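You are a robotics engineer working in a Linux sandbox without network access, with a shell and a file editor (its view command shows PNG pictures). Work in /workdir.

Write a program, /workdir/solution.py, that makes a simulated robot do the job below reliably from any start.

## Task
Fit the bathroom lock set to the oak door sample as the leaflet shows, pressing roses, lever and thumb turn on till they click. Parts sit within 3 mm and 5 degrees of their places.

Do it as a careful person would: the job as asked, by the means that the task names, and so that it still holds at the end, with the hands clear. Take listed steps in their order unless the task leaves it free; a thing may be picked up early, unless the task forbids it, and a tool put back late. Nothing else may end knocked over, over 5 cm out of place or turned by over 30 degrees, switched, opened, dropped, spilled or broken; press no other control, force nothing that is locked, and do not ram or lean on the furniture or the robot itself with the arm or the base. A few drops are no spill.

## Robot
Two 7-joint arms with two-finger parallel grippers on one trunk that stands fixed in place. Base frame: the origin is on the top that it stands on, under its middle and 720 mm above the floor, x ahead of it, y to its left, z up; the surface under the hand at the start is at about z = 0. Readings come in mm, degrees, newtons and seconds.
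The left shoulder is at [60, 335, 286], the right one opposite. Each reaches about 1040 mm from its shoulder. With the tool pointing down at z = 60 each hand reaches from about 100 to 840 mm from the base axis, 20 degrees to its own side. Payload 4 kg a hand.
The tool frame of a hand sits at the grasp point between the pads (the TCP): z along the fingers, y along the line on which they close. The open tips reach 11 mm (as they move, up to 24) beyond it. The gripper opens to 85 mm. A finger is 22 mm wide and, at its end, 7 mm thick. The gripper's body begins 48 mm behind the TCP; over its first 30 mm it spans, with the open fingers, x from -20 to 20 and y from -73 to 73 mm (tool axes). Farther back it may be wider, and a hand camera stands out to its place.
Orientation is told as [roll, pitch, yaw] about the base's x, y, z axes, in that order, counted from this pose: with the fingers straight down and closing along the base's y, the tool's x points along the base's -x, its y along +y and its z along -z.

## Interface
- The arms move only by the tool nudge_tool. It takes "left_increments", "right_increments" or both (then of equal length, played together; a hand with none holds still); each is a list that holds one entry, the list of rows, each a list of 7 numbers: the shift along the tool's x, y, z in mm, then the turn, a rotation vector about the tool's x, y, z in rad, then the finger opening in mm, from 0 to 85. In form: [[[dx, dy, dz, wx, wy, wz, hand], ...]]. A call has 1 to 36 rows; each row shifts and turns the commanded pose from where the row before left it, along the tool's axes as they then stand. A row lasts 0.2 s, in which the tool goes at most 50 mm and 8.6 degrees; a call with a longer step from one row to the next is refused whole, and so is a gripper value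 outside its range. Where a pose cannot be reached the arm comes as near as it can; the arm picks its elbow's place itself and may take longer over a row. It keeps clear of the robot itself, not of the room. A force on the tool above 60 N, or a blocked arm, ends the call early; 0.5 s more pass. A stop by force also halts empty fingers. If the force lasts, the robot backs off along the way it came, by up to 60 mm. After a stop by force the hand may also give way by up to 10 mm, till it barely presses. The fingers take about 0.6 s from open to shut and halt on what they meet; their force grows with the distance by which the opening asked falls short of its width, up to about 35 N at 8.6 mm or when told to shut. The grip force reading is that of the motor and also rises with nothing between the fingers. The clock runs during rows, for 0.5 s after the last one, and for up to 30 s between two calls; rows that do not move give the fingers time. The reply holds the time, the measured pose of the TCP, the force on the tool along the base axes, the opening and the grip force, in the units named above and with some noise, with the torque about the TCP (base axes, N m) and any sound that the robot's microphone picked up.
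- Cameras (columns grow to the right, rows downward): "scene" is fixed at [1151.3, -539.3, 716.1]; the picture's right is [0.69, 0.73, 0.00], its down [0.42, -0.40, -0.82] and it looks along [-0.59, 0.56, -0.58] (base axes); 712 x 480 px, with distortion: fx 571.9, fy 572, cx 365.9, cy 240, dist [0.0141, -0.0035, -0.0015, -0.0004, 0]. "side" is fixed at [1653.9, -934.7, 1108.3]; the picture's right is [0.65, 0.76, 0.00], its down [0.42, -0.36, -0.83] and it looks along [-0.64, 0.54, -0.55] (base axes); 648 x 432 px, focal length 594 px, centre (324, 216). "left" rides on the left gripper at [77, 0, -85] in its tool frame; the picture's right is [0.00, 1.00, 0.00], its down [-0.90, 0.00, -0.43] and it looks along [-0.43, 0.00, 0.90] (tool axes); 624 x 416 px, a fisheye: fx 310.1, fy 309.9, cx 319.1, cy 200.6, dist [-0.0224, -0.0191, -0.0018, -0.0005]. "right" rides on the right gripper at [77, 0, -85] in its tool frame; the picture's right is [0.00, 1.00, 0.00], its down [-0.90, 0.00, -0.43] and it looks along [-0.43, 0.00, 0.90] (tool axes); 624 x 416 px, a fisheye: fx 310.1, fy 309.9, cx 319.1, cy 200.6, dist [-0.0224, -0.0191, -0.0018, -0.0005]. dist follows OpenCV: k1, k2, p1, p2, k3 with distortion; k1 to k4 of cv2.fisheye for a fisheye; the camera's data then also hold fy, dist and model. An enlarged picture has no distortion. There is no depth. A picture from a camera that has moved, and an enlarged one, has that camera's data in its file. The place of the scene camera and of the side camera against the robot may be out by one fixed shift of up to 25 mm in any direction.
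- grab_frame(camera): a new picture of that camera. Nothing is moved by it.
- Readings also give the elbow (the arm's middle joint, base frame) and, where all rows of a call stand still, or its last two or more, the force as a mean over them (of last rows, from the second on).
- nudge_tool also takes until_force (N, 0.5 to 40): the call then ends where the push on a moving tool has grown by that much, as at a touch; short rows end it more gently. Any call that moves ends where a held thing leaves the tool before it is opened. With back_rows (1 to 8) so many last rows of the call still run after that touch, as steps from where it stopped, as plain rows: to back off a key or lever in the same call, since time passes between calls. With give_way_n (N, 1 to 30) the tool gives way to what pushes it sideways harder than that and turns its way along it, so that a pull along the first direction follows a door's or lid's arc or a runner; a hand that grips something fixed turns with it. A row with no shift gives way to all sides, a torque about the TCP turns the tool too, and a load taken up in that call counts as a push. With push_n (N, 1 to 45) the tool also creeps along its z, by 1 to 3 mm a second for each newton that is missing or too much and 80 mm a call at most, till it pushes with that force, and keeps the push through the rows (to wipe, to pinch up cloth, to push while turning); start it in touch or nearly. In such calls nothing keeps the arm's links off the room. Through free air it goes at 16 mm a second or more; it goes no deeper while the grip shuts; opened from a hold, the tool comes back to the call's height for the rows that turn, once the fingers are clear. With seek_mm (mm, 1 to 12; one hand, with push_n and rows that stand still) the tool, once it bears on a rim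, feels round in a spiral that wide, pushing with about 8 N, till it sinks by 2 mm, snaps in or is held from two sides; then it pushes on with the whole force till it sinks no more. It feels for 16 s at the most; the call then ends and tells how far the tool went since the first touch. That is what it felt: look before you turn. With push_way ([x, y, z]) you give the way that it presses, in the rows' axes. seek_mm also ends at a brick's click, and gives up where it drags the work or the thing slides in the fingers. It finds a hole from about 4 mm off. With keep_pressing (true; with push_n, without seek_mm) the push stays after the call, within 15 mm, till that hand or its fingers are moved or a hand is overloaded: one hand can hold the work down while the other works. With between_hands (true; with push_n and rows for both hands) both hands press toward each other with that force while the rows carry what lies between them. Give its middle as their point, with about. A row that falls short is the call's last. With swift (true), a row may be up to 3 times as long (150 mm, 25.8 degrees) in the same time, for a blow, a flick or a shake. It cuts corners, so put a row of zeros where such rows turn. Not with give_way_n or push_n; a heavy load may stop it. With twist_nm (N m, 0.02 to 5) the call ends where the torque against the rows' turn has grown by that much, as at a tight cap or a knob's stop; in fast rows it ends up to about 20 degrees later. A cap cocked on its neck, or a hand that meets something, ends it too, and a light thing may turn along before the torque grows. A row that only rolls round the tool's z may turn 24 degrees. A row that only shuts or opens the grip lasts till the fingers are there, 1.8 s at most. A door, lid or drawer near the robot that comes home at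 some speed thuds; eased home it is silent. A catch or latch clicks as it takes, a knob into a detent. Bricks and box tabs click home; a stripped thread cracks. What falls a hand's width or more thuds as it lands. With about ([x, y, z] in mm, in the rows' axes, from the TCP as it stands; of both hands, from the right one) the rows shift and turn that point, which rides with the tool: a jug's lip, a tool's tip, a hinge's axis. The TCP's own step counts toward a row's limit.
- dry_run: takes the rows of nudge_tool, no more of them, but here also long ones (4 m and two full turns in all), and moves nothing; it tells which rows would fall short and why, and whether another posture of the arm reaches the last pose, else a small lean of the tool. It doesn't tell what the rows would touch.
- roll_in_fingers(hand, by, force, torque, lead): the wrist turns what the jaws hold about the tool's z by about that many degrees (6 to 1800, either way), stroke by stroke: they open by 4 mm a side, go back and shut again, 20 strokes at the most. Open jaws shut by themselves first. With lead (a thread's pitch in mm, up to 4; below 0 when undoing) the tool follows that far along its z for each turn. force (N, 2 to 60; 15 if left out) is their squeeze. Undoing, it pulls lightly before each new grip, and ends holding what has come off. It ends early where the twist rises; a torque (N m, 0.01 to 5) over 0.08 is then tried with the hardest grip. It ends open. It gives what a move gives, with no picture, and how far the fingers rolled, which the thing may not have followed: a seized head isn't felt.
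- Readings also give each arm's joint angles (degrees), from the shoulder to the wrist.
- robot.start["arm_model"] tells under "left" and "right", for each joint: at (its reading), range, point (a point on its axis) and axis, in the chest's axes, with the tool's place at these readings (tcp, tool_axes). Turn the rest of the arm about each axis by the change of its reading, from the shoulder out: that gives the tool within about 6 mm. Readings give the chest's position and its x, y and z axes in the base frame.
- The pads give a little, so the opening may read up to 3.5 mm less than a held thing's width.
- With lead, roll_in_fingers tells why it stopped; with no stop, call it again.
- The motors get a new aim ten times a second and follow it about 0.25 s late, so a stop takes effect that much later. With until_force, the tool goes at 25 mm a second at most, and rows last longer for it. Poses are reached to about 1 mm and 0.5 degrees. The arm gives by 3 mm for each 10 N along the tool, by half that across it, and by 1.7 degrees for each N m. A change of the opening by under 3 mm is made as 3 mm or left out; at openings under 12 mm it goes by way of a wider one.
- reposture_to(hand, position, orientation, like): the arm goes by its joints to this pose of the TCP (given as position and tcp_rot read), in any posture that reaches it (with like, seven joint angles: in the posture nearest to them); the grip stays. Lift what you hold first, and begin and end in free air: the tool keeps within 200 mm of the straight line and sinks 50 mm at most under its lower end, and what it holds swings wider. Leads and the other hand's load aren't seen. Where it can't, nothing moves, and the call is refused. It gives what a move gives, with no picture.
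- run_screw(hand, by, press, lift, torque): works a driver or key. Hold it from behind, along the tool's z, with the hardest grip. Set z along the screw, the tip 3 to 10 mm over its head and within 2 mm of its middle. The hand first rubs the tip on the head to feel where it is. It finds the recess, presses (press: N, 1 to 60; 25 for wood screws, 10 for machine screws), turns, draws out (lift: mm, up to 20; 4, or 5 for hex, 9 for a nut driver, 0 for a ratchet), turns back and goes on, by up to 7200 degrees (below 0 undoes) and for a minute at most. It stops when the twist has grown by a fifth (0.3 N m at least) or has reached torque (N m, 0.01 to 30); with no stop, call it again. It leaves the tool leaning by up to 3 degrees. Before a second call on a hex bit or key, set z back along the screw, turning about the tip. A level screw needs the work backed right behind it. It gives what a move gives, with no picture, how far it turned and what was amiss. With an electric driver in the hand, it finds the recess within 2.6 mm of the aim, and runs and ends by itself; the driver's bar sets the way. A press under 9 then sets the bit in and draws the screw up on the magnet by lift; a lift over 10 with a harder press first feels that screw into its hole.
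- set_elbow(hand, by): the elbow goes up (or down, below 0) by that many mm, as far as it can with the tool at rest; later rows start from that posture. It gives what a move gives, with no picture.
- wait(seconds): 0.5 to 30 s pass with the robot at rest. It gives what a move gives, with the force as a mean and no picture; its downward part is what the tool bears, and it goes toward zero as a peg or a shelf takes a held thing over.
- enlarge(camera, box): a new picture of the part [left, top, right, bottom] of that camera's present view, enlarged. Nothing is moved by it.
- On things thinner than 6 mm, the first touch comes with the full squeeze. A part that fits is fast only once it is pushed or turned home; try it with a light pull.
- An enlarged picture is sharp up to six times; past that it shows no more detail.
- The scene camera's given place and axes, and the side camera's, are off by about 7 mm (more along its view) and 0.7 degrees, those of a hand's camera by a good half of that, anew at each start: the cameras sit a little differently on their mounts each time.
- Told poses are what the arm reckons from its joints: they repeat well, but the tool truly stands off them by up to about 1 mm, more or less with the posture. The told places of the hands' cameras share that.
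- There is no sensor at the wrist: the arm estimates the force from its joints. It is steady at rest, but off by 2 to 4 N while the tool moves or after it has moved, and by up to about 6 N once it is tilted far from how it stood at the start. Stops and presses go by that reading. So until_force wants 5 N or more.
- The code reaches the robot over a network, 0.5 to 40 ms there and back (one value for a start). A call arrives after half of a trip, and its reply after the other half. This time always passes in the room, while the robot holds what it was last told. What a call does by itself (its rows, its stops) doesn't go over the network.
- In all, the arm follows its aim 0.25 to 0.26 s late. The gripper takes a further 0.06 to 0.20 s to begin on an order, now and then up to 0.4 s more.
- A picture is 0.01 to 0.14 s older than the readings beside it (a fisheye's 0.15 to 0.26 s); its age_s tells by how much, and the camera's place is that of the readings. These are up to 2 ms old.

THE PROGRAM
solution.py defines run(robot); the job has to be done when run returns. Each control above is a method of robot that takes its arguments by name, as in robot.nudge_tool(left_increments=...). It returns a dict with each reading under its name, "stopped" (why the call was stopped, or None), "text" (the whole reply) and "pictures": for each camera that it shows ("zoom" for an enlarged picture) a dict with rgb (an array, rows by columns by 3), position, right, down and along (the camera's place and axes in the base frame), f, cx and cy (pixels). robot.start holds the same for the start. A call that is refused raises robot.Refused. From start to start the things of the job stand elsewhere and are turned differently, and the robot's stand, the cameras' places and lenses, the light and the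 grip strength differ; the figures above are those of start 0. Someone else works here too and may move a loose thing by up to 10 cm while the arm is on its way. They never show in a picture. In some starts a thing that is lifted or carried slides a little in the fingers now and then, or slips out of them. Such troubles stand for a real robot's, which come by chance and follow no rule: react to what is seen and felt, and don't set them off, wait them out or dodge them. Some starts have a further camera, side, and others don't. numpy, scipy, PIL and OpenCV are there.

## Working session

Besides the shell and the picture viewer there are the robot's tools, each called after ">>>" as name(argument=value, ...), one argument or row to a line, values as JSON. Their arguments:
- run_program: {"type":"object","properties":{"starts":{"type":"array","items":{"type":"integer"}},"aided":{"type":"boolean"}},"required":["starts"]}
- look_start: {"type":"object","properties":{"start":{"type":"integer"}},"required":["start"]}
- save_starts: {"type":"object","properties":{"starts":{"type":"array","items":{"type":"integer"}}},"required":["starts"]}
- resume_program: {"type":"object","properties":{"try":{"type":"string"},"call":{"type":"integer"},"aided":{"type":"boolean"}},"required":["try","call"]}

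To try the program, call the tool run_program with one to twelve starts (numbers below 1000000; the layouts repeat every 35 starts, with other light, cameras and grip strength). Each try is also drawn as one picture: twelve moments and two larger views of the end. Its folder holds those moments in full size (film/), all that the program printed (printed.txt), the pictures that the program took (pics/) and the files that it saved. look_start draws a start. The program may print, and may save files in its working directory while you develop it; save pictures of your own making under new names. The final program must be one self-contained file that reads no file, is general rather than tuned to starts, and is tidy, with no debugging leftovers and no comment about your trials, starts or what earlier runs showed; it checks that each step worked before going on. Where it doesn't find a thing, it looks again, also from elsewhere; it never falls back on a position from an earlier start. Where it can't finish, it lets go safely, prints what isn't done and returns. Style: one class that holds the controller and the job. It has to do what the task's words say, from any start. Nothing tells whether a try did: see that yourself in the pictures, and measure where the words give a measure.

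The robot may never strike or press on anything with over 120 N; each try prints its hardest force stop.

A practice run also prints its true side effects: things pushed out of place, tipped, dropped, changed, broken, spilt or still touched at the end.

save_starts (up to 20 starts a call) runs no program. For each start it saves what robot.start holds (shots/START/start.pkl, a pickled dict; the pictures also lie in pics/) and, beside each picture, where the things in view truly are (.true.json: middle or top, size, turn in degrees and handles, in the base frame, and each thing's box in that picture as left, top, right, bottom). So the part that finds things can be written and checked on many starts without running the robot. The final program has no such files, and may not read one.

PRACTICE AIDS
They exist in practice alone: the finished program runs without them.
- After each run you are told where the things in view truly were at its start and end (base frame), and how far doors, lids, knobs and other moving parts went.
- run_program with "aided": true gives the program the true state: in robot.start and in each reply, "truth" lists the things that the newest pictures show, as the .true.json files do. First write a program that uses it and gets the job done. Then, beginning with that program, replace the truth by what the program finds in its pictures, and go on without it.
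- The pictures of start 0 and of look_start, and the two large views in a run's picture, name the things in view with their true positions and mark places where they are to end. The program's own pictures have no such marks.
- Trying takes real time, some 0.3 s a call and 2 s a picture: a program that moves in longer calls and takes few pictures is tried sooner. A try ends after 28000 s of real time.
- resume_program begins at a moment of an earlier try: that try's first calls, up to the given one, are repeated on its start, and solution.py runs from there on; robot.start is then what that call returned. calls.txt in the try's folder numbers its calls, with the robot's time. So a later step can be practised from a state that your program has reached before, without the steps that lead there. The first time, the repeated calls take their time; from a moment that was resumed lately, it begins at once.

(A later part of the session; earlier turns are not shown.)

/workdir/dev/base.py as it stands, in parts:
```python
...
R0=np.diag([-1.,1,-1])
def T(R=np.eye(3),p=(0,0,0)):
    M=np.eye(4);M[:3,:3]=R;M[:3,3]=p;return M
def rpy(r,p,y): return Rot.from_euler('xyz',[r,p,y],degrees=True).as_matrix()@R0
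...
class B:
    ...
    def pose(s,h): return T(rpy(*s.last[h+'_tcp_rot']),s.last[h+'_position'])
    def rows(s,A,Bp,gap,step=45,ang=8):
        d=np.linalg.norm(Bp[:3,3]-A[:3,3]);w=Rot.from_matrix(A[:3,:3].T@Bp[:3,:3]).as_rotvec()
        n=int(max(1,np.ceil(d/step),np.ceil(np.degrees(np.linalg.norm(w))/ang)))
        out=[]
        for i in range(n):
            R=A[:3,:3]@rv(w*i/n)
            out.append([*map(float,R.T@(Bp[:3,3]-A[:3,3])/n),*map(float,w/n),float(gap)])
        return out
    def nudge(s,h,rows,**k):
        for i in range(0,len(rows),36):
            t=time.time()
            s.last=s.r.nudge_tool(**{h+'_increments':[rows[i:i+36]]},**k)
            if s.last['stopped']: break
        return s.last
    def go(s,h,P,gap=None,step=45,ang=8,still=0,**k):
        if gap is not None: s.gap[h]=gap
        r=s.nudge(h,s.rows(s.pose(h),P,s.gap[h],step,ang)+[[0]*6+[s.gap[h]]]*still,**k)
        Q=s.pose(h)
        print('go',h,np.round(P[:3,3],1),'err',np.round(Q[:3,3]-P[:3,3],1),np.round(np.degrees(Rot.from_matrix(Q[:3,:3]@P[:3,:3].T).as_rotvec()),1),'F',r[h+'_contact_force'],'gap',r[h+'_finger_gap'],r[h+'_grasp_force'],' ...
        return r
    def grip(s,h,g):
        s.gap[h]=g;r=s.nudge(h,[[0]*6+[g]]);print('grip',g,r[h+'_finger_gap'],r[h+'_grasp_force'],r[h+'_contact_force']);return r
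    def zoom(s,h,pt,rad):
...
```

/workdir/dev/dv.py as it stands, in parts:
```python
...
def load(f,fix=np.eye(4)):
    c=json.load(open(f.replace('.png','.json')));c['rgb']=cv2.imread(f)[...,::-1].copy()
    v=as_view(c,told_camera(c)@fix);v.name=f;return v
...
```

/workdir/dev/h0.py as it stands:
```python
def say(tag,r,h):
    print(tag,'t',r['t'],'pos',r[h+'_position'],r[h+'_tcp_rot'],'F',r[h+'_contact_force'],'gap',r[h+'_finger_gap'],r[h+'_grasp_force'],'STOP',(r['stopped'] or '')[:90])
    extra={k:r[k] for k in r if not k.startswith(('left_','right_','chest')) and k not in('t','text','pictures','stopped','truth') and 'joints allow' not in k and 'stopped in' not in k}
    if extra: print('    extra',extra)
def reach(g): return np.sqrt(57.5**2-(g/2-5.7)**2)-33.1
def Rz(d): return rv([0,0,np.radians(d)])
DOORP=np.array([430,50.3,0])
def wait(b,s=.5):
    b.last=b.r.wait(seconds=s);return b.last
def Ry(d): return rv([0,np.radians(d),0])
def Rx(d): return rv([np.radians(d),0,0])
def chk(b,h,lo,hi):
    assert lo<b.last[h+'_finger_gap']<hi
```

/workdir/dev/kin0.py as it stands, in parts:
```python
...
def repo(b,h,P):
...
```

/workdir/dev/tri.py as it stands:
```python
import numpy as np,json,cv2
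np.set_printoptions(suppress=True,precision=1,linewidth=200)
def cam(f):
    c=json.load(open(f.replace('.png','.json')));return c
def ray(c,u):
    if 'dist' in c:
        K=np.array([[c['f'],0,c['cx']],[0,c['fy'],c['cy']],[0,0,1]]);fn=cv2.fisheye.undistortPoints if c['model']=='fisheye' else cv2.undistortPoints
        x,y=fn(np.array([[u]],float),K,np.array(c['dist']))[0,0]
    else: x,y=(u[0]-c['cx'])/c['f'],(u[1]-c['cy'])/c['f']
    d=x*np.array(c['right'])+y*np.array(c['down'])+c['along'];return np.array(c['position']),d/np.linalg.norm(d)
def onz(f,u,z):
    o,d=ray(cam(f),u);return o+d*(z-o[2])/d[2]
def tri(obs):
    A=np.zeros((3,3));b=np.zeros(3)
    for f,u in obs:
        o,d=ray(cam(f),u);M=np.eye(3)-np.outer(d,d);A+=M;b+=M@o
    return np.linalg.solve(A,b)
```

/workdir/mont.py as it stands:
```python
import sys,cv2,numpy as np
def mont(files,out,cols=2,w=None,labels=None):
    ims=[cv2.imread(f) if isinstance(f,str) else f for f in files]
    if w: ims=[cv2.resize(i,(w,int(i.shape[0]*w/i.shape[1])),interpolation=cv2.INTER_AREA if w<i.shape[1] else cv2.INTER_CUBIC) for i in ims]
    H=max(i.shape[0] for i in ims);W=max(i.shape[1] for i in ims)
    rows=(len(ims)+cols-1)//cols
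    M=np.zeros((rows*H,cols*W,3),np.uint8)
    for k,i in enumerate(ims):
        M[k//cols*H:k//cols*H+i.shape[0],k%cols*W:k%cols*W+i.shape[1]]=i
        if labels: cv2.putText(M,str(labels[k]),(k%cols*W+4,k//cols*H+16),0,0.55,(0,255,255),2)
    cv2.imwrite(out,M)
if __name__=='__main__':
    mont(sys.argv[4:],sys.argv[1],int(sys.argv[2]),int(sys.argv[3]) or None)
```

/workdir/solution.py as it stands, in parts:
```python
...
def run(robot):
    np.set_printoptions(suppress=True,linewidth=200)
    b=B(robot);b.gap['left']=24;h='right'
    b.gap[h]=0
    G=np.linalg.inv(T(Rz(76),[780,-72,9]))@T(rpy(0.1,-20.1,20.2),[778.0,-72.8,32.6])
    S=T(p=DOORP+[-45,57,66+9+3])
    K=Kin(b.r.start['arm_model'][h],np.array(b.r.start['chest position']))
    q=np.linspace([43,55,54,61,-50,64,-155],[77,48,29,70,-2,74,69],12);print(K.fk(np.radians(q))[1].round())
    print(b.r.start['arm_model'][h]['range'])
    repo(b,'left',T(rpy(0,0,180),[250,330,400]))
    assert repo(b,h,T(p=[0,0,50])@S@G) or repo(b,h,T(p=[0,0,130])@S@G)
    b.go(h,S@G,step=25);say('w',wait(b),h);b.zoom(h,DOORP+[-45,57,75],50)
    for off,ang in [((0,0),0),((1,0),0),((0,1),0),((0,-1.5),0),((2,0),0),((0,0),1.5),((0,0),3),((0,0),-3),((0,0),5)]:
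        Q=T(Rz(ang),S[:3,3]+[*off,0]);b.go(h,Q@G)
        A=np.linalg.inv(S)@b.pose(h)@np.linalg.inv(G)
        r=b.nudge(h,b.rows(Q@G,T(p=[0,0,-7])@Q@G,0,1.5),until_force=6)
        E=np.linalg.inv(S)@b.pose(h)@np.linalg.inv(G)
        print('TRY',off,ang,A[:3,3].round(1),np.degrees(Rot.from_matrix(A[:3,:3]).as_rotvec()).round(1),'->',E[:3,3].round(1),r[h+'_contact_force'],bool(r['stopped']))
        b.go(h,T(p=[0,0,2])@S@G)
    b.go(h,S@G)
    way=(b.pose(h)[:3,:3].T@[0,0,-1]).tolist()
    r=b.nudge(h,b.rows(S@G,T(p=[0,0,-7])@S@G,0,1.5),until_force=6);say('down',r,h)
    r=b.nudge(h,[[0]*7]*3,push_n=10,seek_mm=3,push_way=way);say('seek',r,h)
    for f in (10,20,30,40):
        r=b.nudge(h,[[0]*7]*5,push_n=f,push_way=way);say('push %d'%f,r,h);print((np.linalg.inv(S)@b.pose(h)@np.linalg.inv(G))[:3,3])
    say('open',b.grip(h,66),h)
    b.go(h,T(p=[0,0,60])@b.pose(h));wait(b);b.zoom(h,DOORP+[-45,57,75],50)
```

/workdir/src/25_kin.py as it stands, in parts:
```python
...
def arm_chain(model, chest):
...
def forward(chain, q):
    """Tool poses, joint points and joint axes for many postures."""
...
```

```bash
cd /workdir
cat dev/m3.py; cat dev/m2.py | head -30
```

```text
exec(open('/workdir/dev/m2.py').read().split('def rose')[0])
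D=shift(430,50.5)
def bA(d):
    S=[box((d.x0,d.x1),(d.y0,d.y1),(0,d.h)),box((d.a0,d.a1),(d.b0,d.b1),(d.h,d.hh)),box((d.r0,d.r1),(d.s0,d.s1),(d.h,d.rh)),box((d.q0,d.q1),(d.s0,d.s1),(d.h,d.rh)),
       box((-329,-321),(61,69),(6,86)),box((-328,-322),(-3,3),(6,78))]
    return mk(S,[edges_of(s,2.03) for s in S])
go(bA,dict(x0=-355,x1=-155,y0=-28,y1=97,h=6,a0=-340,a1=-310,b0=-15,b1=80,hh=26,r0=-273,r1=-259,q0=-194,q1=-180,s0=3,s1=62,rh=14),[load(P5%i,F[0]) for i in (23,26,29,31,33)],D,[0,2],re=(4,3,2,1.5,1),sp=[1,1,.3,.05,.05,.1],pre=None)
def bB(d):
    S=[box((d.x0,d.x1),(d.y0,d.y1),(0,d.h)),box((d.a0,d.a1),(d.b0,d.b1),(d.h,d.hh)),box((d.p-3,d.p+3),(d.q-3,d.q+3),(d.h,d.ph)),box((d.p2-4,d.p2+4),(d.q2-4,d.q2+4),(d.h,d.ph))]
    return mk(S,[edges_of(s,2.03) for s in S])
import sys;sys.path.insert(0,'dev')
def tri(obs):
    A=np.zeros((3,3));b=np.zeros(3)
    for v,u in obs:
        d=unit(v.camera[:3,:3]@rays(v,np.array(u,float)));M=np.eye(3)-np.outer(d,d);A+=M;b+=M@v.camera[:3,3]
    return np.linalg.solve(A,b)-D[:3,3]
a,b,c=load(P5%14,F[0]),load(P5%17,F[0]),load(P5%51,F[1]);k=624/560
U=lambda x,y:((x%560)*k,(y%560)*k)
print(tri([(a,U(929,961)),(b,U(1325,966))]),tri([(a,U(929,961)),(c,U(412,1498))]),tri([(a,U(904,941)),(b,U(1283,967))]),tri([(a,U(948,979)),(b,U(1367,977))]))
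print('peg',tri([(a,U(628,777)),(b,U(1421,658)),(c,U(52,1421))]),tri([(b,U(1186,717)),(c,U(158,1572))]))
go(bB,dict(x0=160,x1=360,y0=-50,y1=105,h=14,a0=315,a1=345,b0=65,b1=85,hh=45,p=265,q=-5,p2=330,q2=-20,ph=24),[a,b,c,load(P5%20,F[0]),load('runs/004_start0/pics/006_zoom.png',F[0])],D,[1,3],re=(6,4,3,2,1.5,1),sp=[1,1,.3,.05,.05,.1],pre=None)
mont(ims,'v/a.png',2,500)
from tri import tri as T2
S='shots/%d/pics/000_%s.png'
print('foot top',T2([(S%(5,'scene'),(460,366)),(S%(18,'scene'),(986-712,622-480))]))
exec(open('/workdir/dev/dv.py').read())
F=pickle.load(open('dev/fix1.pkl','rb'))
P4='runs/004_start0/pics/%03d_zoom.png';P5='runs/005_start0/pics/%03d_zoom.png'
ims=[]
def go(make,d0,V,G,show,mid=(0,0,0),re=(1.5,1.5,1,.8,.6,.5),sp=[3]*6,pre=(4,2,1)):
    m=make(SimpleNamespace(**d0));m.middle=np.array(mid,float)
    if pre: G,s=fit_pose(m,V,G,spread=np.array(sp)*2,reaches=pre);print(s)
    x,m,Ms=dimfit(make,d0,V,lambda x,v:inv(v.camera)@G@twist(x),sp,re)
    G=G@twist(x);print('centre',moved(G,mid),Rotation.from_matrix(G[:3,:3]).as_euler('xyz',degrees=True))
    for k in show: ims.append(draw(V[k],[(m,V[k].camera@Ms[k])]))
def rose(d):
    b=rod([0,0,0],[0,0,d.h],26);pins=[rod([k*19,0,-d.pl],[k*19,0,0],d.pr) for k in (1,-1)]
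    return mk([b]+pins,[edges_of(b,1.01),circle(Z*9,Z,d.R,step=1.01),circle(Z*9,Z,d.r,step=.71)]+[edges_of(p,.51) for p in pins])
go(rose,dict(h=8,pl=9,pr=2.6,R=25,r=8.5),[load(P5%i,F[0]) for i in (5,8,11)],pose([780,-72,9])@turn(Z,76),[1])
def turnm(d):
    a=rod([0,0,d.c],[0,0,d.z1],d.r1);b=rod([0,0,d.z1],[0,0,d.z2],d.r2);w=box((-d.t,d.t),(-d.w,d.w),(d.z3,d.z4),3)
    return mk([a,b,w],[edges_of(a,.51),edges_of(b,.51),edges_of(w,.51),rectangle(0*Z,Y*d.s,X*d.s,.51),circle(0*Z,-Z,d.r0,step=.51)])
go(turnm,dict(c=1,z1=5,z2=18,r1=8,r2=11.5,t=5,w=18,z3=17,z4=33,s=3.4,r0=7),[load(P4%i,F[0]) for i in (50,52,54)],pose([488,-36,10])@turn(Z,153)@turn(Y,112)@shift(z=-16.5),[0,1,2],(0,0,16.5))
def lever(d):
    a=rod([0,0,1],[0,0,d.z1],d.r1);b=rod([0,0,d.z1],[0,0,d.z2],d.r2);n=rod([0,0,d.z2],[0,0,d.h-6],d.r);w=rod([0,6,d.h],[0,d.L,d.h],d.r)
    return mk([a,b,n,w],[edges_of(a,.51),edges_of(b,.51),edges_of(n,.51)[:10],edges_of(w,1.01),rectangle(0*Z,Y*d.s,X*d.s,.51),circle(0*Z,-Z,d.r0,step=.51)])
V=[load(P5%i,F[0]) for i in (14,17)]+[load(P5%51,F[1])]
go(lever,dict(z1=5,z2=27,r1=8,r2=10.5,h=41,r=9,L=115.5,s=4.4,r0=7),V,pose([724,96,24])@turn(Z,188)@turn(Y,-93)@shift(0,-52.5,-25),[0,1,2],(0,52.5,25))
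mont(ims,'v/a.png',3,560)
```

```bash
cd /workdir; tail -1 runs/011_start0/calls.txt; cat > dev/e6.py <<'EOF'
inv=np.linalg.inv
def press(b,h,S,G):
    b.go(h,S@G,step=25);say('w',wait(b),h);b.zoom(h,S[:3,3],45)
    way=(b.pose(h)[:3,:3].T@[0,0,-1]).tolist()
    def where(): 
        E=inv(T(p=DOORP))@b.pose(h)@inv(G);print('   part at',E[:3,3].round(1),np.degrees(Rot.from_matrix(E[:3,:3]).as_rotvec()).round(1));return E
    where()
    r=b.nudge(h,b.rows(S@G,T(p=[0,0,68-S[2,3]])@S@G,0,2.5),until_force=7);say('down',r,h);E=where()
    if E[2,3]>78:
        r=b.nudge(h,[[0]*7]*3,push_n=8,seek_mm=3,push_way=way);say('seek',r,h);where()
    for f in (12,20,30,40):
        r=b.nudge(h,[[*(1.5*np.array(way)).tolist(),0,0,0,0]]*14,until_force=f);say('push %d'%f,r,h);where()
        if 'heard' in r: break
    say('open',b.grip(h,34),h)
    b.go(h,T(p=[0,0,60])@b.pose(h));wait(b);b.zoom(h,S[:3,3],60)
def run(robot):
    np.set_printoptions(suppress=True,linewidth=200)
    b=B(robot);b.gap['left']=40;b.gap['right']=40;h='right'
    b.go(h,T(p=[0,0,60])@b.pose(h))
    L=T(Rz(188)@Ry(-93),[724,96,24])@T(p=[0,-52.5,-25])
    P=T(Rz(98)@Ry(-22)@R0,(L@[0,80,40.5,1])[:3])@T(p=[0,0,4-reach(18)])
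    P=T(Rz(98)@Rx(15)@Ry(-20)@R0,(L@[0,80,40.5,1])[:3])@T(p=[0,0,3-reach(18)]);print(P)
    assert repo(b,h,T(p=[-50,-30,120])@P);b.go(h,T(p=[0,0,30])@P,gap=30);wait(b);b.zoom(h,[724,96,24],80);b.go(h,P,step=15,until_force=8)
    say('grip',b.grip(h,0),h);chk(b,h,14,22)
    G=inv(L)@b.pose(h)
    b.go(h,T(p=[-60,-40,150])@P)
    H=T(Rz(180)@Rz(-90),[480,-60,230])
    if (H@G)[1,2]<0: H=T(Rz(180)@Rz(90),[400,-60,230])
    print(H@G)
    assert repo(b,h,H@G);wait(b);b.zoom(h,(H@[0,50,30,1])[:3],80)
    G2=T(rpy(0,0,90),[0,8,28+reach(18)])
    assert repo(b,'left',T(p=[0,0,110])@H@G2);wait(b);b.zoom('left',(H@[0,50,30,1])[:3],80)
    say('app',b.go('left',H@G2,step=15,gap=40,until_force=8),'left');b.zoom(h,(H@[0,30,30,1])[:3],70)
    say('grip2',b.grip('left',0),'left');say('     ',b.last,'right');chk(b,'left',14,22)
    say('open',b.grip(h,45),h);say('     ',b.last,'left')
    b.go(h,b.pose(h)@T(p=[0,0,-90]));wait(b);b.zoom(h,(H@[0,50,30,1])[:3],80);b.zoom('left',(H@[0,30,30,1])[:3],60)
    G2=inv(H)@b.pose('left')
    b.go(h,T(p=[0,-150,50])@b.pose(h));h='left'
    S=T(p=DOORP+[-45,57,96])
    assert repo(b,h,T(p=[0,0,60])@S@G2)
    press(b,h,S,G2)
EOF
cat dev/base.py dev/kin0.py dev/h0.py dev/e6.py > solution.py
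```

```text
130 211.1 s enlarge
```

>>> resume_program(
  try="011_start0",
  call=130,
  aided=true,
)

```text
start 0: the program crashed; ended at 212 s after 2 calls; force stops 0; side effects: none; picture: runs/012_start0/film.png
truly, at the start (base frame, mm): tubular latch middle [304.0, -29.0, 11.0], turned 103.0 degrees; thick spindle middle [105.0, 115.0, 46.0], turned 0.0 degrees; tubular bolt middle [168.0, -47.0, 10.0], turned 21.0 degrees; thin spindle middle [105.0, 50.0, 42.0], turned 0.0 degrees; door rose middle [780.0, -72.0, 9.0], turned 76.0 degrees; door rose middle [635.0, 165.0, 10.0], turned -174.0 degrees; lever handle middle [724.0, 96.0, 24.0], turned 8.0 degrees; thumb turn middle [488.0, -36.0, 10.0], turned 153.0 degrees
truly, at the end (base frame, mm): tubular latch middle [385.0, 81.0, 44.0], turned 0.0 degrees; thick spindle middle [384.0, 107.0, 52.0], turned 0.0 degrees; tubular bolt middle [470.0, 86.0, 44.0], turned 0.0 degrees; thin spindle middle [470.0, 108.0, 48.0], turned 0.0 degrees; door rose middle [385.0, 107.0, 66.0], turned 0.0 degrees; door rose middle [635.0, 165.0, 10.0], turned -174.0 degrees; lever handle middle [724.0, 96.0, 24.0], turned 8.0 degrees; thumb turn middle [488.0, -36.0, 10.0], turned 153.0 degrees; step ladder middle [430.0, 650.0, 175.0], turned 90.0 degrees
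go right [381.4 109.1 187.8] err [ 0.5 -0.7  0.6] [0.1 0.1 0. ] F [0.9, -0.1, -1.1] gap 39.8 0.2 q [73.6, 43.4, 20.2, 69.1, 4.6, 75.7, 65.4] t 212.0
[[  0.04312009  -0.9565255   -0.28844344 749.3007327 ]
 [ -0.94286738  -0.13443089   0.30484329  64.4270996 ]
 [ -0.33036609   0.25881905  -0.90767337  42.52697921]
 [  0.           0.           0.           1.        ]]
REFUSED it found no way there; nothing moved [74. 43. 20. 69.  5. 76. 65.] [  -1.   80.   81.    5.   64. -100.   44.] 365.17852791146146
Traceback (most recent call last):
  File "solution.py", line 125, in run
    assert repo(b,h,T(p=[-50,-30,120])@P);b.go(h,T(p=[0,0,30])@P,gap=30);wait(b);b.zoom(h,[724,96,24],80);b.go(h,P,step=15,until_force=8)
           ~~~~^^^^^^^^^^^^^^^^^^^^^^^^^^
AssertionError
```

```bash
cd /workdir; d=$(ls -d runs/* | tail -1); grep -v "^go " $d/printed.txt | cut -c1-200 | head -30; python mont.py v/a.png 4 400 $(ls $d/pics/*_zoom.png | tail -8)
```

```text
[[  0.04312009  -0.9565255   -0.28844344 749.3007327 ]
 [ -0.94286738  -0.13443089   0.30484329  64.4270996 ]
 [ -0.33036609   0.25881905  -0.90767337  42.52697921]
 [  0.           0.           0.           1.        ]]
REFUSED it found no way there; nothing moved [74. 43. 20. 69.  5. 76. 65.] [  -1.   80.   81.    5.   64. -100.   44.] 365.17852791146146
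Traceback (most recent call last):
  File "solution.py", line 125, in run
    assert repo(b,h,T(p=[-50,-30,120])@P);b.go(h,T(p=[0,0,30])@P,gap=30);wait(b);b.zoom(h,[724,96,24],80);b.go(h,P,step=15,until_force=8)
           ~~~~^^^^^^^^^^^^^^^^^^^^^^^^^^
AssertionError
```

View /workdir/v/a.png

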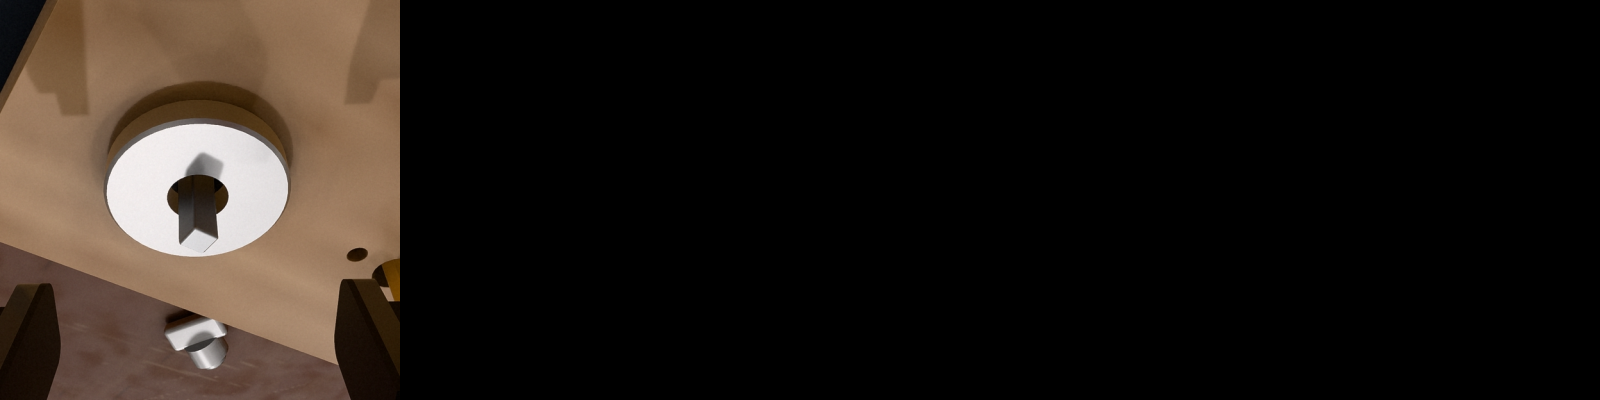

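```bash
cd /workdir; sed -i 's/Rx(15)@Ry(-20)/Rx(-15)@Ry(-20)/' dev/e6.py; cat dev/base.py dev/kin0.py dev/h0.py dev/e6.py > solution.py
```

```text
(no output)
```

>>> resume_program(
  try="011_start0",
  call=130,
  aided=true,
)

```text
start 0: the program crashed; ended at 227 s after 9 calls; force stops 0; side effects: ds lever is still touched; picture: runs/013_start0/film.png
truly, at the start (base frame, mm): tubular latch middle [304.0, -29.0, 11.0], turned 103.0 degrees; thick spindle middle [105.0, 115.0, 46.0], turned 0.0 degrees; tubular bolt middle [168.0, -47.0, 10.0], turned 21.0 degrees; thin spindle middle [105.0, 50.0, 42.0], turned 0.0 degrees; door rose middle [780.0, -72.0, 9.0], turned 76.0 degrees; door rose middle [635.0, 165.0, 10.0], turned -174.0 degrees; lever handle middle [724.0, 96.0, 24.0], turned 8.0 degrees; thumb turn middle [488.0, -36.0, 10.0], turned 153.0 degrees
truly, at the end (base frame, mm): tubular latch middle [385.0, 81.0, 44.0], turned 0.0 degrees; thick spindle middle [384.0, 107.0, 52.0], turned 0.0 degrees; tubular bolt middle [470.0, 86.0, 44.0], turned 0.0 degrees; thin spindle middle [470.0, 108.0, 48.0], turned 0.0 degrees; door rose middle [385.0, 107.0, 66.0], turned 0.0 degrees; door rose middle [635.0, 165.0, 10.0], turned -174.0 degrees; lever handle middle [664.0, 55.0, 172.0], turned 11.0 degrees; thumb turn middle [488.0, -36.0, 10.0], turned 153.0 degrees; lock set leaflet middle [810.0, 311.0, 133.0], turned 0.0 degrees; step ladder middle [430.0, 650.0, 175.0], turned 90.0 degrees
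go right [381.4 109.2 187.8] err [ 0.5 -0.6  0.2] [0.1 0.1 0. ] F [0.9, -0.1, -1.1] gap 39.8 0.0 q [73.6, 43.5, 20.2, 69.1, 4.6, 75.7, 65.4] t 212.0
[[  0.21843978  -0.9565255    0.19324344 739.03828472]
 [ -0.91822781  -0.13443089   0.37253996  62.98480659]
 [ -0.33036609  -0.25881905  -0.90767337  42.52697921]
 [  0.           0.           0.           1.        ]]
repo right [689.  33. 163.] err [ 0.3  0.2 -0.1] fk [-0.6 -0.1 -1. ] want [ 31.  51.  17.  60. -36.  56. -84.] got [ 31.  51.  18.  60. -37.  56. -84.] dt 8.3 None []
go right [739.   63.   72.5] err [ 0.4 -0.4  1.1] [ 0.1  0.  -0.5] F [-0.4, -1.5, 1.6] gap 29.6 0.0 q [29.7, 65.7, 17.4, 45.0, -38.2, 55.2, -86.7] t 221.4
zoom [212, 101, 505, 393] 1.56 times; it has an f, cx and cy of its own (624, 624, 3)
go right [739.   63.   42.5] err [0.7 0.3 1.6] [0.  0.  0.1] F [-0.6, -1.8, 4.0] gap 29.6 0.0 q [29.4, 67.9, 16.5, 45.4, -38.7, 52.7, -84.9] t 224.3
grip 0 18.3 34.6 [-0.9, -2.0, 4.3]
grip t 225.2 pos [739.5, 63.2, 43.4] [-15.9, -19.3, 103.5] F [-0.9, -2.0, 4.3] gap 18.3 34.6 STOP 
go right [679.   23.  192.5] err [ 0.1 -0.8 -1.4] [-0.1  0.1  0.2] F [1.0, -1.7, 0.0] gap 18.3 34.7 q [30.8, 47.7, 17.6, 61.5, -35.2, 57.5, -84.6] t 226.7
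[[  0.93945588   0.00204822  -0.34266376 487.13797572]
 [  0.32532716   0.30876475   0.89377098 -79.93781844]
 [  0.10763313  -0.95113623   0.28940452 264.75418033]
 [  0.           0.           0.           1.        ]]
REFUSED it found no way there; nothing moved [ 31.  48.  18.  62. -35.  58. -85.] [-24.  75. -38.  84. -55.  90.  56.] 3.6569608710937194e-13
Traceback (most recent call last):
  File "solution.py", line 132, in run
    assert repo(b,h,H@G);wait(b);b.zoom(h,(H@[0,50,30,1])[:3],80)
           ~~~~^^^^^^^^^
AssertionError
```

```bash
cd /workdir; d=$(ls -d runs/* | tail -1); grep -v "^go " $d/printed.txt | cut -c1-200 | head -16; python mont.py v/a.png 4 400 $(ls $d/pics/*_zoom.png | tail -n +2| tail -8)
```

```text
[[  0.21843978  -0.9565255    0.19324344 739.03828472]
 [ -0.91822781  -0.13443089   0.37253996  62.98480659]
 [ -0.33036609  -0.25881905  -0.90767337  42.52697921]
 [  0.           0.           0.           1.        ]]
repo right [689.  33. 163.] err [ 0.3  0.2 -0.1] fk [-0.6 -0.1 -1. ] want [ 31.  51.  17.  60. -36.  56. -84.] got [ 31.  51.  18.  60. -37.  56. -84.] dt 8.3 None []
zoom [212, 101, 505, 393] 1.56 times; it has an f, cx and cy of its own (624, 624, 3)
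grip 0 18.3 34.6 [-0.9, -2.0, 4.3]
grip t 225.2 pos [739.5, 63.2, 43.4] [-15.9, -19.3, 103.5] F [-0.9, -2.0, 4.3] gap 18.3 34.6 STOP 
[[  0.93945588   0.00204822  -0.34266376 487.13797572]
 [  0.32532716   0.30876475   0.89377098 -79.93781844]
 [  0.10763313  -0.95113623   0.28940452 264.75418033]
 [  0.           0.           0.           1.        ]]
REFUSED it found no way there; nothing moved [ 31.  48.  18.  62. -35.  58. -85.] [-24.  75. -38.  84. -55.  90.  56.] 3.6569608710937194e-13
Traceback (most recent call last):
```

View /workdir/v/a.png

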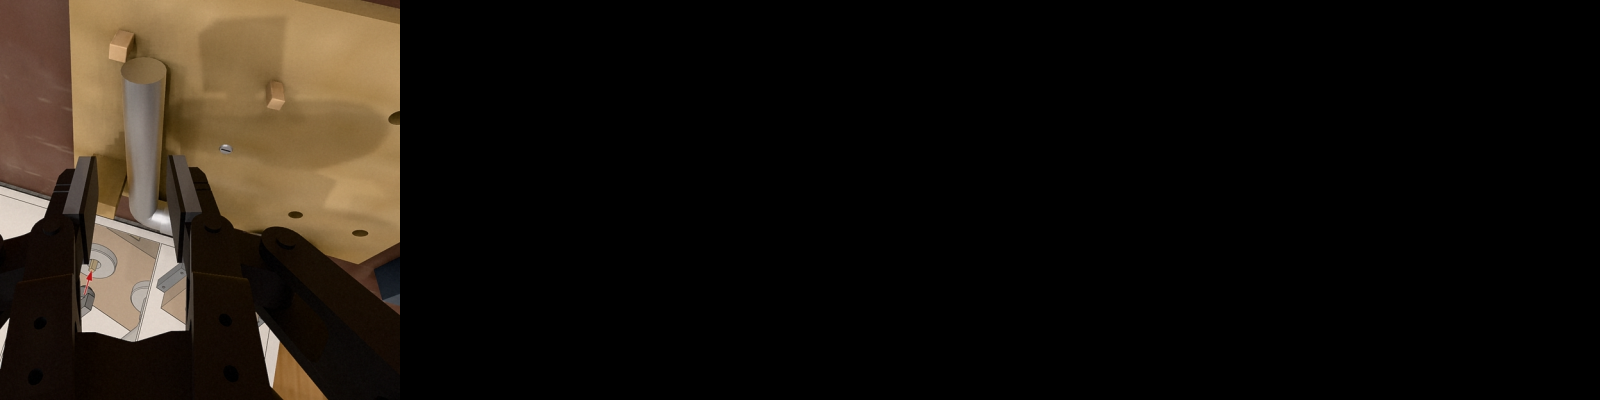

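```bash
cd /workdir; cat > dev/t.py <<'EOF'
exec(open('/workdir/dev/dv.py').read())
s=pickle.load(open('shots/0/start.pkl','rb'))
c=arm_chain(s['arm_model']['right'],s['chest position'])
q=np.linspace([31,48,18,62,-35,58,-85],[-24,75,-38,84,-55,90,56],12)
t,p,a=forward(c,q);print(np.c_[t[:,:3,3],p[:,3],p[:,5]].round())
EOF
python dev/t.py; tail -2 runs/013_start0/calls.txt
```

```text
[[ 674.   18.  183.  332. -173.  566.  620.  -93.  467.]
 [ 647.    6.  144.  355. -192.  553.  634. -119.  427.]
 [ 618.   -3.  115.  376. -215.  539.  643. -147.  388.]
 [ 589.   -9.   97.  394. -240.  525.  649. -174.  352.]
 [ 562.  -13.   89.  411. -267.  510.  650. -202.  318.]
 [ 538.  -15.   92.  424. -297.  495.  649. -228.  287.]
 [ 518.  -17.  104.  433. -329.  480.  644. -253.  259.]
 [ 504.  -20.  124.  440. -362.  464.  637. -277.  234.]
 [ 494.  -27.  152.  443. -396.  448.  627. -299.  213.]
 [ 490.  -38.  185.  441. -431.  432.  617. -320.  196.]
 [ 489.  -56.  223.  437. -466.  415.  606. -340.  183.]
 [ 491.  -82.  264.  428. -501.  399.  594. -359.  173.]]
137 225.2 s nudge_tool
138 226.7 s nudge_tool
```

```bash
cd /workdir; python - <<'EOF'
s=open('dev/e6.py').read()
a=s.index("    b.go(h,T(p=[0,0,60])@b.pose(h))\n    L=");c=s.index("    H=T(Rz(180)")
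s=s[:a]+"""    b.gap[h]=0
    L=T(Rz(188)@Ry(-93),[724,96,24])@T(p=[0,-52.5,-25])
    G=inv(L)@T(rpy(-15.9,-19.3,103.5),[739.5,63.2,43.4])
    b.go(h,T(p=[-150,-100,180])@b.pose(h))
"""+s[c:]
open('dev/e6b.py','w').write(s)
EOF
cat dev/base.py dev/kin0.py dev/h0.py dev/e6b.py > solution.py
```

```text
(no output)
```

>>> resume_program(
  try="013_start0",
  call=138,
  aided=true,
)

```text
start 0: the program crashed; ended at 229 s after 2 calls; force stops 0; side effects: ds lever is still touched; picture: runs/014_start0/film.png
truly, at the start (base frame, mm): tubular latch middle [304.0, -29.0, 11.0], turned 103.0 degrees; thick spindle middle [105.0, 115.0, 46.0], turned 0.0 degrees; tubular bolt middle [168.0, -47.0, 10.0], turned 21.0 degrees; thin spindle middle [105.0, 50.0, 42.0], turned 0.0 degrees; door rose middle [780.0, -72.0, 9.0], turned 76.0 degrees; door rose middle [635.0, 165.0, 10.0], turned -174.0 degrees; lever handle middle [724.0, 96.0, 24.0], turned 8.0 degrees; thumb turn middle [488.0, -36.0, 10.0], turned 153.0 degrees
truly, at the end (base frame, mm): tubular latch middle [385.0, 81.0, 44.0], turned 0.0 degrees; thick spindle middle [384.0, 107.0, 52.0], turned 0.0 degrees; tubular bolt middle [470.0, 86.0, 44.0], turned 0.0 degrees; thin spindle middle [470.0, 108.0, 48.0], turned 0.0 degrees; door rose middle [385.0, 107.0, 66.0], turned 0.0 degrees; door rose middle [635.0, 165.0, 10.0], turned -174.0 degrees; lever handle middle [514.0, -44.0, 351.0], turned 10.0 degrees; thumb turn middle [488.0, -36.0, 10.0], turned 153.0 degrees; step ladder middle [430.0, 650.0, 175.0], turned 90.0 degrees
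go right [528.8 -77.8 371.2] err [ 1.   0.2 -0.8] [0. 0. 0.] F [-0.4, -1.4, -0.5] gap 18.3 35.0 q [33.1, 16.9, 20.6, 80.7, -26.1, 68.3, -86.8] t 229.2
[[  0.93945588   0.00204822  -0.34266376 487.13797572]
 [  0.32532716   0.30876475   0.89377098 -79.93781844]
 [  0.10763313  -0.95113623   0.28940452 264.75418033]
 [  0.           0.           0.           1.        ]]
REFUSED it found no way there; nothing moved [ 33.  17.  21.  81. -26.  68. -87.] [-24.  75. -38.  84. -55.  90.  56.] 3.6569608710937194e-13
Traceback (most recent call last):
  File "solution.py", line 128, in run
    assert repo(b,h,H@G);wait(b);b.zoom(h,(H@[0,50,30,1])[:3],80)
           ~~~~^^^^^^^^^
AssertionError
```

```bash
cd /workdir; d=$(ls -d runs/* | tail -1); grep -v "^go " $d/printed.txt | cut -c1-200 | head -22; python mont.py v/a.png 4 400 $(ls $d/pics/*_zoom.png | tail -8)
```

```text
[[  0.93945588   0.00204822  -0.34266376 487.13797572]
 [  0.32532716   0.30876475   0.89377098 -79.93781844]
 [  0.10763313  -0.95113623   0.28940452 264.75418033]
 [  0.           0.           0.           1.        ]]
REFUSED it found no way there; nothing moved [ 33.  17.  21.  81. -26.  68. -87.] [-24.  75. -38.  84. -55.  90.  56.] 3.6569608710937194e-13
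Traceback (most recent call last):
  File "solution.py", line 128, in run
    assert repo(b,h,H@G);wait(b);b.zoom(h,(H@[0,50,30,1])[:3],80)
           ~~~~^^^^^^^^^
AssertionErrorls: cannot access 'runs/014_start0/pics/*_zoom.png': No such file or directory
Traceback (most recent call last):
  File "/workdir/mont.py", line 13, in <module>
    mont(sys.argv[4:],sys.argv[1],int(sys.argv[2]),int(sys.argv[3]) or None)
    ~~~~^^^^^^^^^^^^^^^^^^^^^^^^^^^^^^^^^^^^^^^^^^^^^^^^^^^^^^^^^^^^^^^^^^^^
  File "/workdir/mont.py", line 5, in mont
    H=max(i.shape[0] for i in ims);W=max(i.shape[1] for i in ims)
ValueError: max() iterable argument is empty
```

View /workdir/v/a.png

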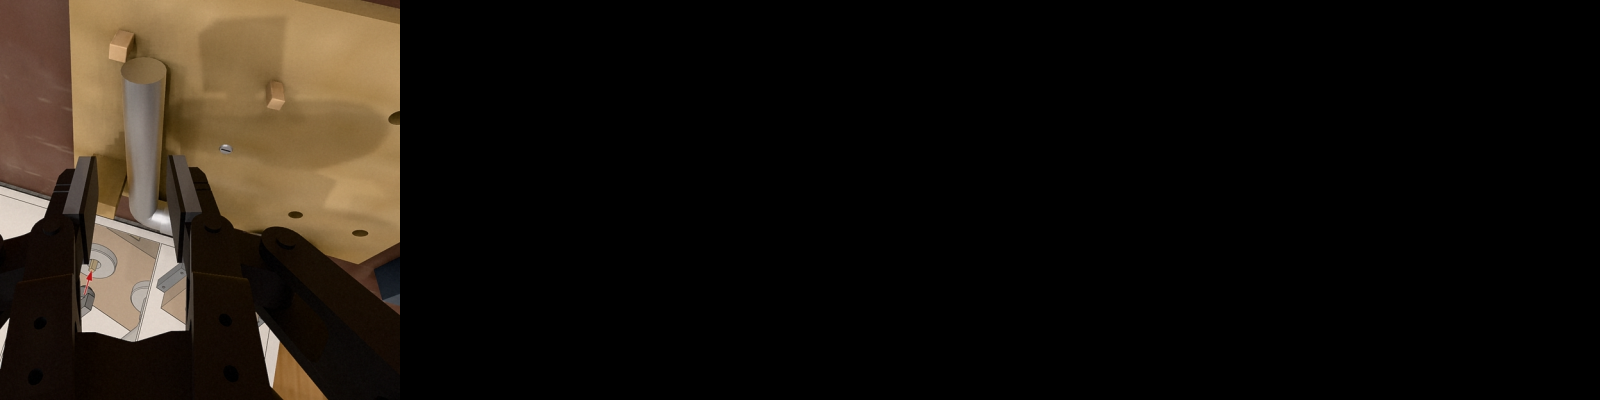

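```bash
cd /workdir; sed -i 's/    assert repo(b,h,H@G);wait/    b.go(h,H@G);assert np.abs(b.pose(h)-H@G).max()<3;wait/' dev/e6b.py; cat dev/base.py dev/kin0.py dev/h0.py dev/e6b.py > solution.py
```

```text
(no output)
```

>>> resume_program(
  try="013_start0",
  call=138,
  aided=true,
)

```text
start 0: the program ran to its end; ended at 278 s after 29 calls; force stops 0; side effects: none; picture: runs/015_start0/film.png
truly, at the start (base frame, mm): tubular latch middle [304.0, -29.0, 11.0], turned 103.0 degrees; thick spindle middle [105.0, 115.0, 46.0], turned 0.0 degrees; tubular bolt middle [168.0, -47.0, 10.0], turned 21.0 degrees; thin spindle middle [105.0, 50.0, 42.0], turned 0.0 degrees; door rose middle [780.0, -72.0, 9.0], turned 76.0 degrees; door rose middle [635.0, 165.0, 10.0], turned -174.0 degrees; lever handle middle [724.0, 96.0, 24.0], turned 8.0 degrees; thumb turn middle [488.0, -36.0, 10.0], turned 153.0 degrees
truly, at the end (base frame, mm): tubular latch middle [385.0, 81.0, 44.0], turned 0.0 degrees; thick spindle middle [385.0, 108.0, 52.0], turned 0.0 degrees; tubular bolt middle [470.0, 86.0, 44.0], turned 0.0 degrees; thin spindle middle [470.0, 108.0, 48.0], turned 0.0 degrees; door rose middle [385.0, 107.0, 66.0], turned 0.0 degrees; door rose middle [635.0, 165.0, 10.0], turned -174.0 degrees; lever handle middle [385.0, 162.0, 95.0], turned 0.0 degrees; thumb turn middle [488.0, -36.0, 10.0], turned 153.0 degrees
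o right [ 516.7 -160.6  238.8] err [ 0.2 -0.8 -0.3] [-0.1 -0.1 -0.1] F [-2.5, -2.3, 2.0] gap 44.9 0.1 q [-25.7, 77.0, -28.8, 74.0, -54.4, 103.4, 54.3] t 251.7
zoom [226, 102, 441, 318] 2.59 times; it has an f, cx and cy of its own (624, 624, 3)
zoom [191, 165, 446, 416] 1.81 times; it has an f, cx and cy of its own (624, 624, 3)
go right [ 516.7 -310.9  288.6] err [1.3 0.9 0.6] [ 0.  -0.1 -0. ] F [-2.8, -2.9, 2.8] gap 44.9 0.0 q [-44.0, 80.9, -48.1, 63.3, -38.9, 110.1, 34.1] t 254.9
repo left [385. 115. 208.] err [ 0.   0.2 -0.4] fk [-0.  -0.1  0.2] want [ 24.  18. -12. 105.   4.  57.  53.] got [ 25.  18. -11. 106.   4.  57.  53.] dt 4.5 None []
go left [384.9 115.5 148.5] err [-0.7 -0.4 -0.4] [-0.   0.2  0.2] F [-0.4, -0.2, -0.5] gap 18.7 34.6 q [25.2, 23.0, -10.3, 111.0, 5.0, 46.3, 51.6] t 260.7
w t 261.8 pos [384.3, 115.1, 148.4] [0.1, 0.4, 90.2] F [-0.4, -0.1, -0.4] gap 18.7 35.2 STOP 
zoom [226, 117, 408, 298] 3.20 times; it has an f, cx and cy of its own (624, 624, 3)
   part at [-45.8  56.6  95.9] [-0.   0.2  0.2]
down t 264.7 pos [383.5, 115.4, 127.7] [0.1, 0.4, 90.2] F [1.9, -0.9, 1.2] gap 18.7 34.9 STOP stopped in row 12 (left hand): the force on the tool changed by as much as was asked; the 
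   part at [-46.6  56.9  75.2] [-0.   0.2  0.2]
push 12 t 266.3 pos [384.3, 115.0, 127.9] [0.0, 0.4, 90.2] F [1.7, -0.4, 0.6] gap 18.7 34.4 STOP stopped in row 5 (left hand): the force on the tool changed by as much as was asked; the c
   part at [-45.7  56.5  75.4] [-0.   0.1  0.2]
push 20 t 268.4 pos [384.3, 115.4, 127.8] [0.1, 0.7, 90.2] F [0.8, -0.6, 0.6] gap 18.7 34.9 STOP stopped in row 8 (left hand): the force on the tool changed by as much as was asked; the c
   part at [-45.8  56.6  75.3] [-0.3  0.2  0.2]
push 30 t 271.0 pos [384.7, 114.9, 127.8] [0.1, 0.6, 90.0] F [1.0, -0.8, -0.1] gap 18.7 34.4 STOP stopped in row 10 (left hand): the force on the tool changed by as much as was asked; the 
   part at [-45.4  56.2  75.3] [-0.2  0.2 -0. ]
push 40 t 274.3 pos [385.2, 115.0, 122.6] [-0.1, 1.0, 90.2] F [-6.8, 5.2, 35.5] gap 18.7 35.1 STOP 
   part at [-44.7  56.   70.2] [-0.6 -0.   0.2]
grip 34 33.9 0.1 [-0.3, -0.1, -0.5]
open t 276.1 pos [385.2, 115.1, 122.5] [-0.1, 1.0, 90.2] F [-0.3, -0.1, -0.5] gap 33.9 0.1 STOP 
go left [385.2 115.1 182.5] err [ -0.7  -0.8 -15.6] [ 0.3  0.3 -0. ] F [0.8, 0.2, -0.3] gap 33.9 0.0 q [23.9, 21.3, -11.8, 109.3, 4.7, 49.6, 51.9] t 277.1
zoom [209, 86, 427, 304] 2.59 times; it has an f, cx and cy of its own (624, 624, 3)
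```

```bash
cd /workdir; d=$(ls -d runs/* | tail -1); cat $d/printed.txt | cut -c1-200 | head -22; python mont.py v/a.png 4 400 $(ls $d/pics/*_zoom.png | tail -8)
```

```text
go right [528.8 -77.8 371.2] err [ 0.6  0.6 -0.5] [ 0.  -0.1 -0. ] F [-0.2, -1.7, -0.6] gap 18.3 35.0 q [33.2, 16.8, 20.6, 80.7, -26.1, 68.3, -86.9] t 229.2
[[  0.93945588   0.00204822  -0.34266376 487.13797572]
 [  0.32532716   0.30876475   0.89377098 -79.93781844]
 [  0.10763313  -0.95113623   0.28940452 264.75418033]
 [  0.           0.           0.           1.        ]]
go right [487.1 -79.9 264.8] err [-0.7 -0.2  0.6] [ 0.1  0.2 -0.3] F [-2.3, -3.0, -0.3] gap 18.3 35.1 q [-20.8, 72.1, -31.5, 85.2, -59.3, 94.1, 59.3] t 233.9
zoom [182, 134, 501, 416] 1.34 times; it has an f, cx and cy of its own (624, 624, 3)
repo left [408. -60. 392.] err [-0.1 -0.3 -0. ] fk [ 0.1  0.2 -0.2] want [ 43.  31. -12.  50.   6. 100. 128.] got [ 42.  31. -13.  49.   7. 100. 128.] dt 7.7 None []
zoom [218, 117, 418, 317] 2.84 times; it has an f, cx and cy of its own (624, 624, 3)
go left [408.  -60.  282.3] err [0.2 0.3 0.6] [-0.1  0.3  0. ] F [1.1, 0.7, -0.9] gap 40.2 0.0 q [40.9, 31.3, -12.6, 69.3, 6.3, 80.1, 127.2] t 248.6
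app t 248.6 pos [408.2, -59.7, 282.9] [-0.1, 0.3, 0.0] F [1.1, 0.7, -0.9] gap 40.2 0.0 STOP 
zoom [214, 185, 464, 416] 1.84 times; it has an f, cx and cy of its own (624, 624, 3)
grip 0 18.7 34.8 [1.3, 0.5, -0.8]
grip2 t 249.6 pos [408.2, -59.9, 283.1] [-0.2, 0.3, 0.0] F [1.3, 0.5, -0.8] gap 18.7 34.8 STOP 
      t 249.6 pos [486.4, -80.1, 265.0] [-107.1, 6.0, -161.2] F [-2.2, -2.5, -0.6] gap 18.3 35.1 STOP 
grip 45 44.9 0.0 [-2.5, -3.1, 1.3]
open t 250.7 pos [486.4, -80.1, 265.1] [-107.1, 6.0, -161.2] F [-2.5, -3.1, 1.3] gap 44.9 0.0 STOP 
      t 250.7 pos [408.2, -59.8, 282.4] [-0.1, 0.4, 0.0] F [1.1, 0.0, -1.7] gap 18.7 35.0 STOP 
go right [ 516.7 -160.6  238.8] err [ 0.2 -0.8 -0.3] [-0.1 -0.1 -0.1] F [-2.5, -2.3, 2.0] gap 44.9 0.1 q [-25.7, 77.0, -28.8, 74.0, -54.4, 103.4, 54.3] t 251.7
zoom [226, 102, 441, 318] 2.59 times; it has an f, cx and cy of its own (624, 624, 3)
zoom [191, 165, 446, 416] 1.81 times; it has an f, cx and cy of its own (624, 624, 3)
go right [ 516.7 -310.9  288.6] err [1.3 0.9 0.6] [ 0.  -0.1 -0. ] F [-2.8, -2.9, 2.8] gap 44.9 0.0 q [-44.0, 80.9, -48.1, 63.3, -38.9, 110.1, 34.1] t 254.9
```

View /workdir/v/a.png

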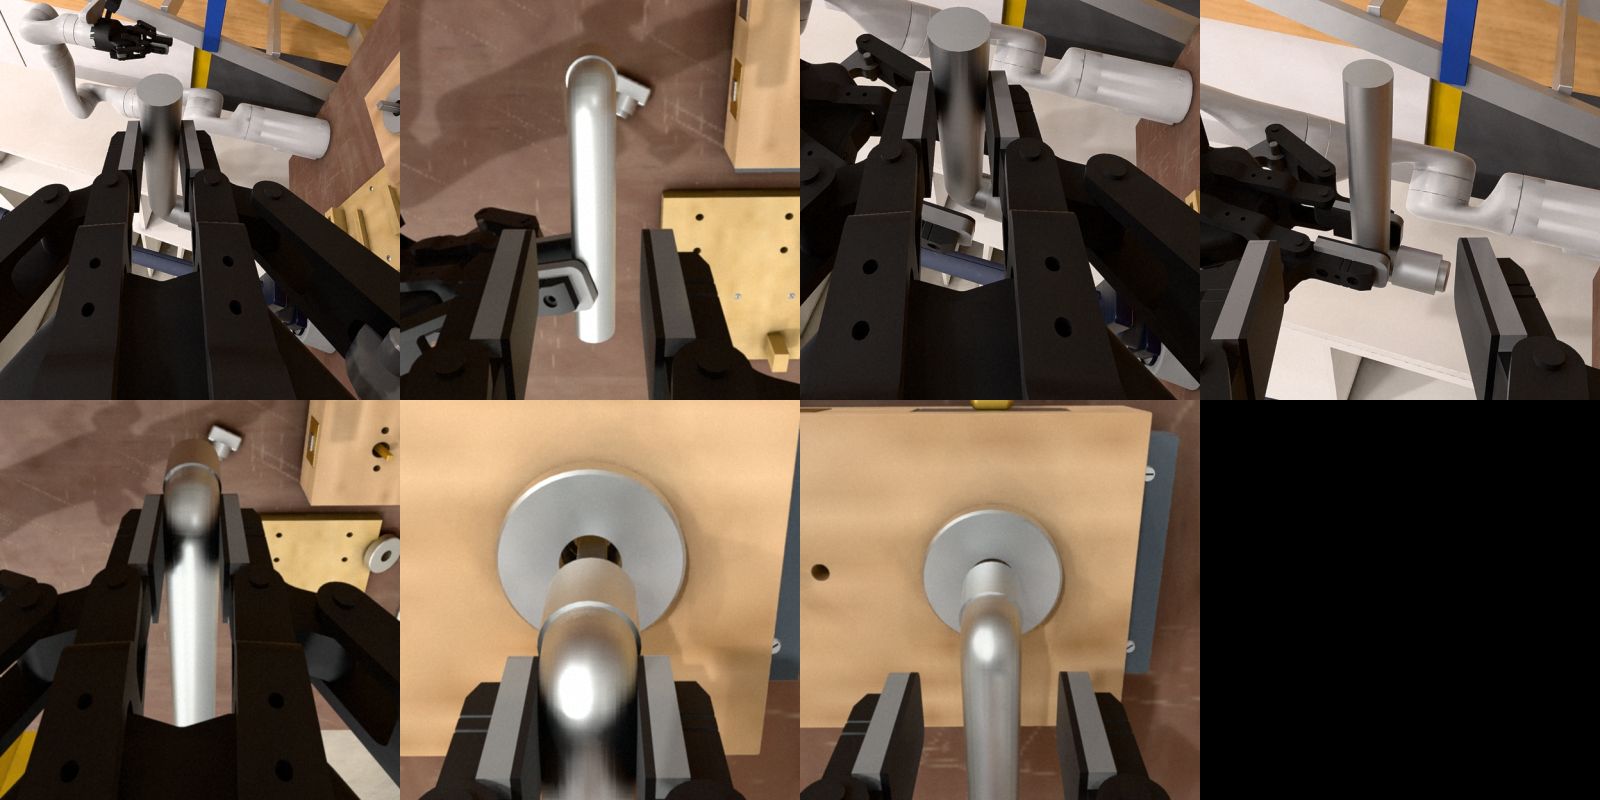

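```bash
cd /workdir; grep -c heard runs/015_start0/printed.txt; grep -n "heard\|extra" runs/015_start0/printed.txt; tail -12 runs/015_start0/calls.txt
```

```text
0
156 260.7 s nudge_tool
157 261.8 s wait
158 261.8 s enlarge
159 264.7 s nudge_tool
160 266.3 s nudge_tool
161 268.4 s nudge_tool
162 271.0 s nudge_tool
163 274.3 s nudge_tool
164 276.1 s nudge_tool
165 277.1 s nudge_tool
166 278.1 s wait
167 278.2 s enlarge
```

```bash
cd /workdir; cat > dev/e7.py <<'EOF'
def run(robot):
    np.set_printoptions(suppress=True,linewidth=200)
    b=B(robot);h='left'
    say('wait',wait(b,2),h)
    for i in range(5):
        r=b.nudge(h,[[0,0,1.5,0,0,0,0]]);say('more',r,h)
        if 'heard' in r: break
    r=b.nudge(h,[[0,0,-12,0,0,0,0]]*2+[[0]*7]*3);say('pull',r,h)
    r=b.nudge(h,[[0,0,-2,0,0,0,0]]+[[0]*7]*3);say('pull',r,h)
EOF
cat dev/base.py dev/kin0.py dev/h0.py dev/e7.py > solution.py
```

```text
(no output)
```

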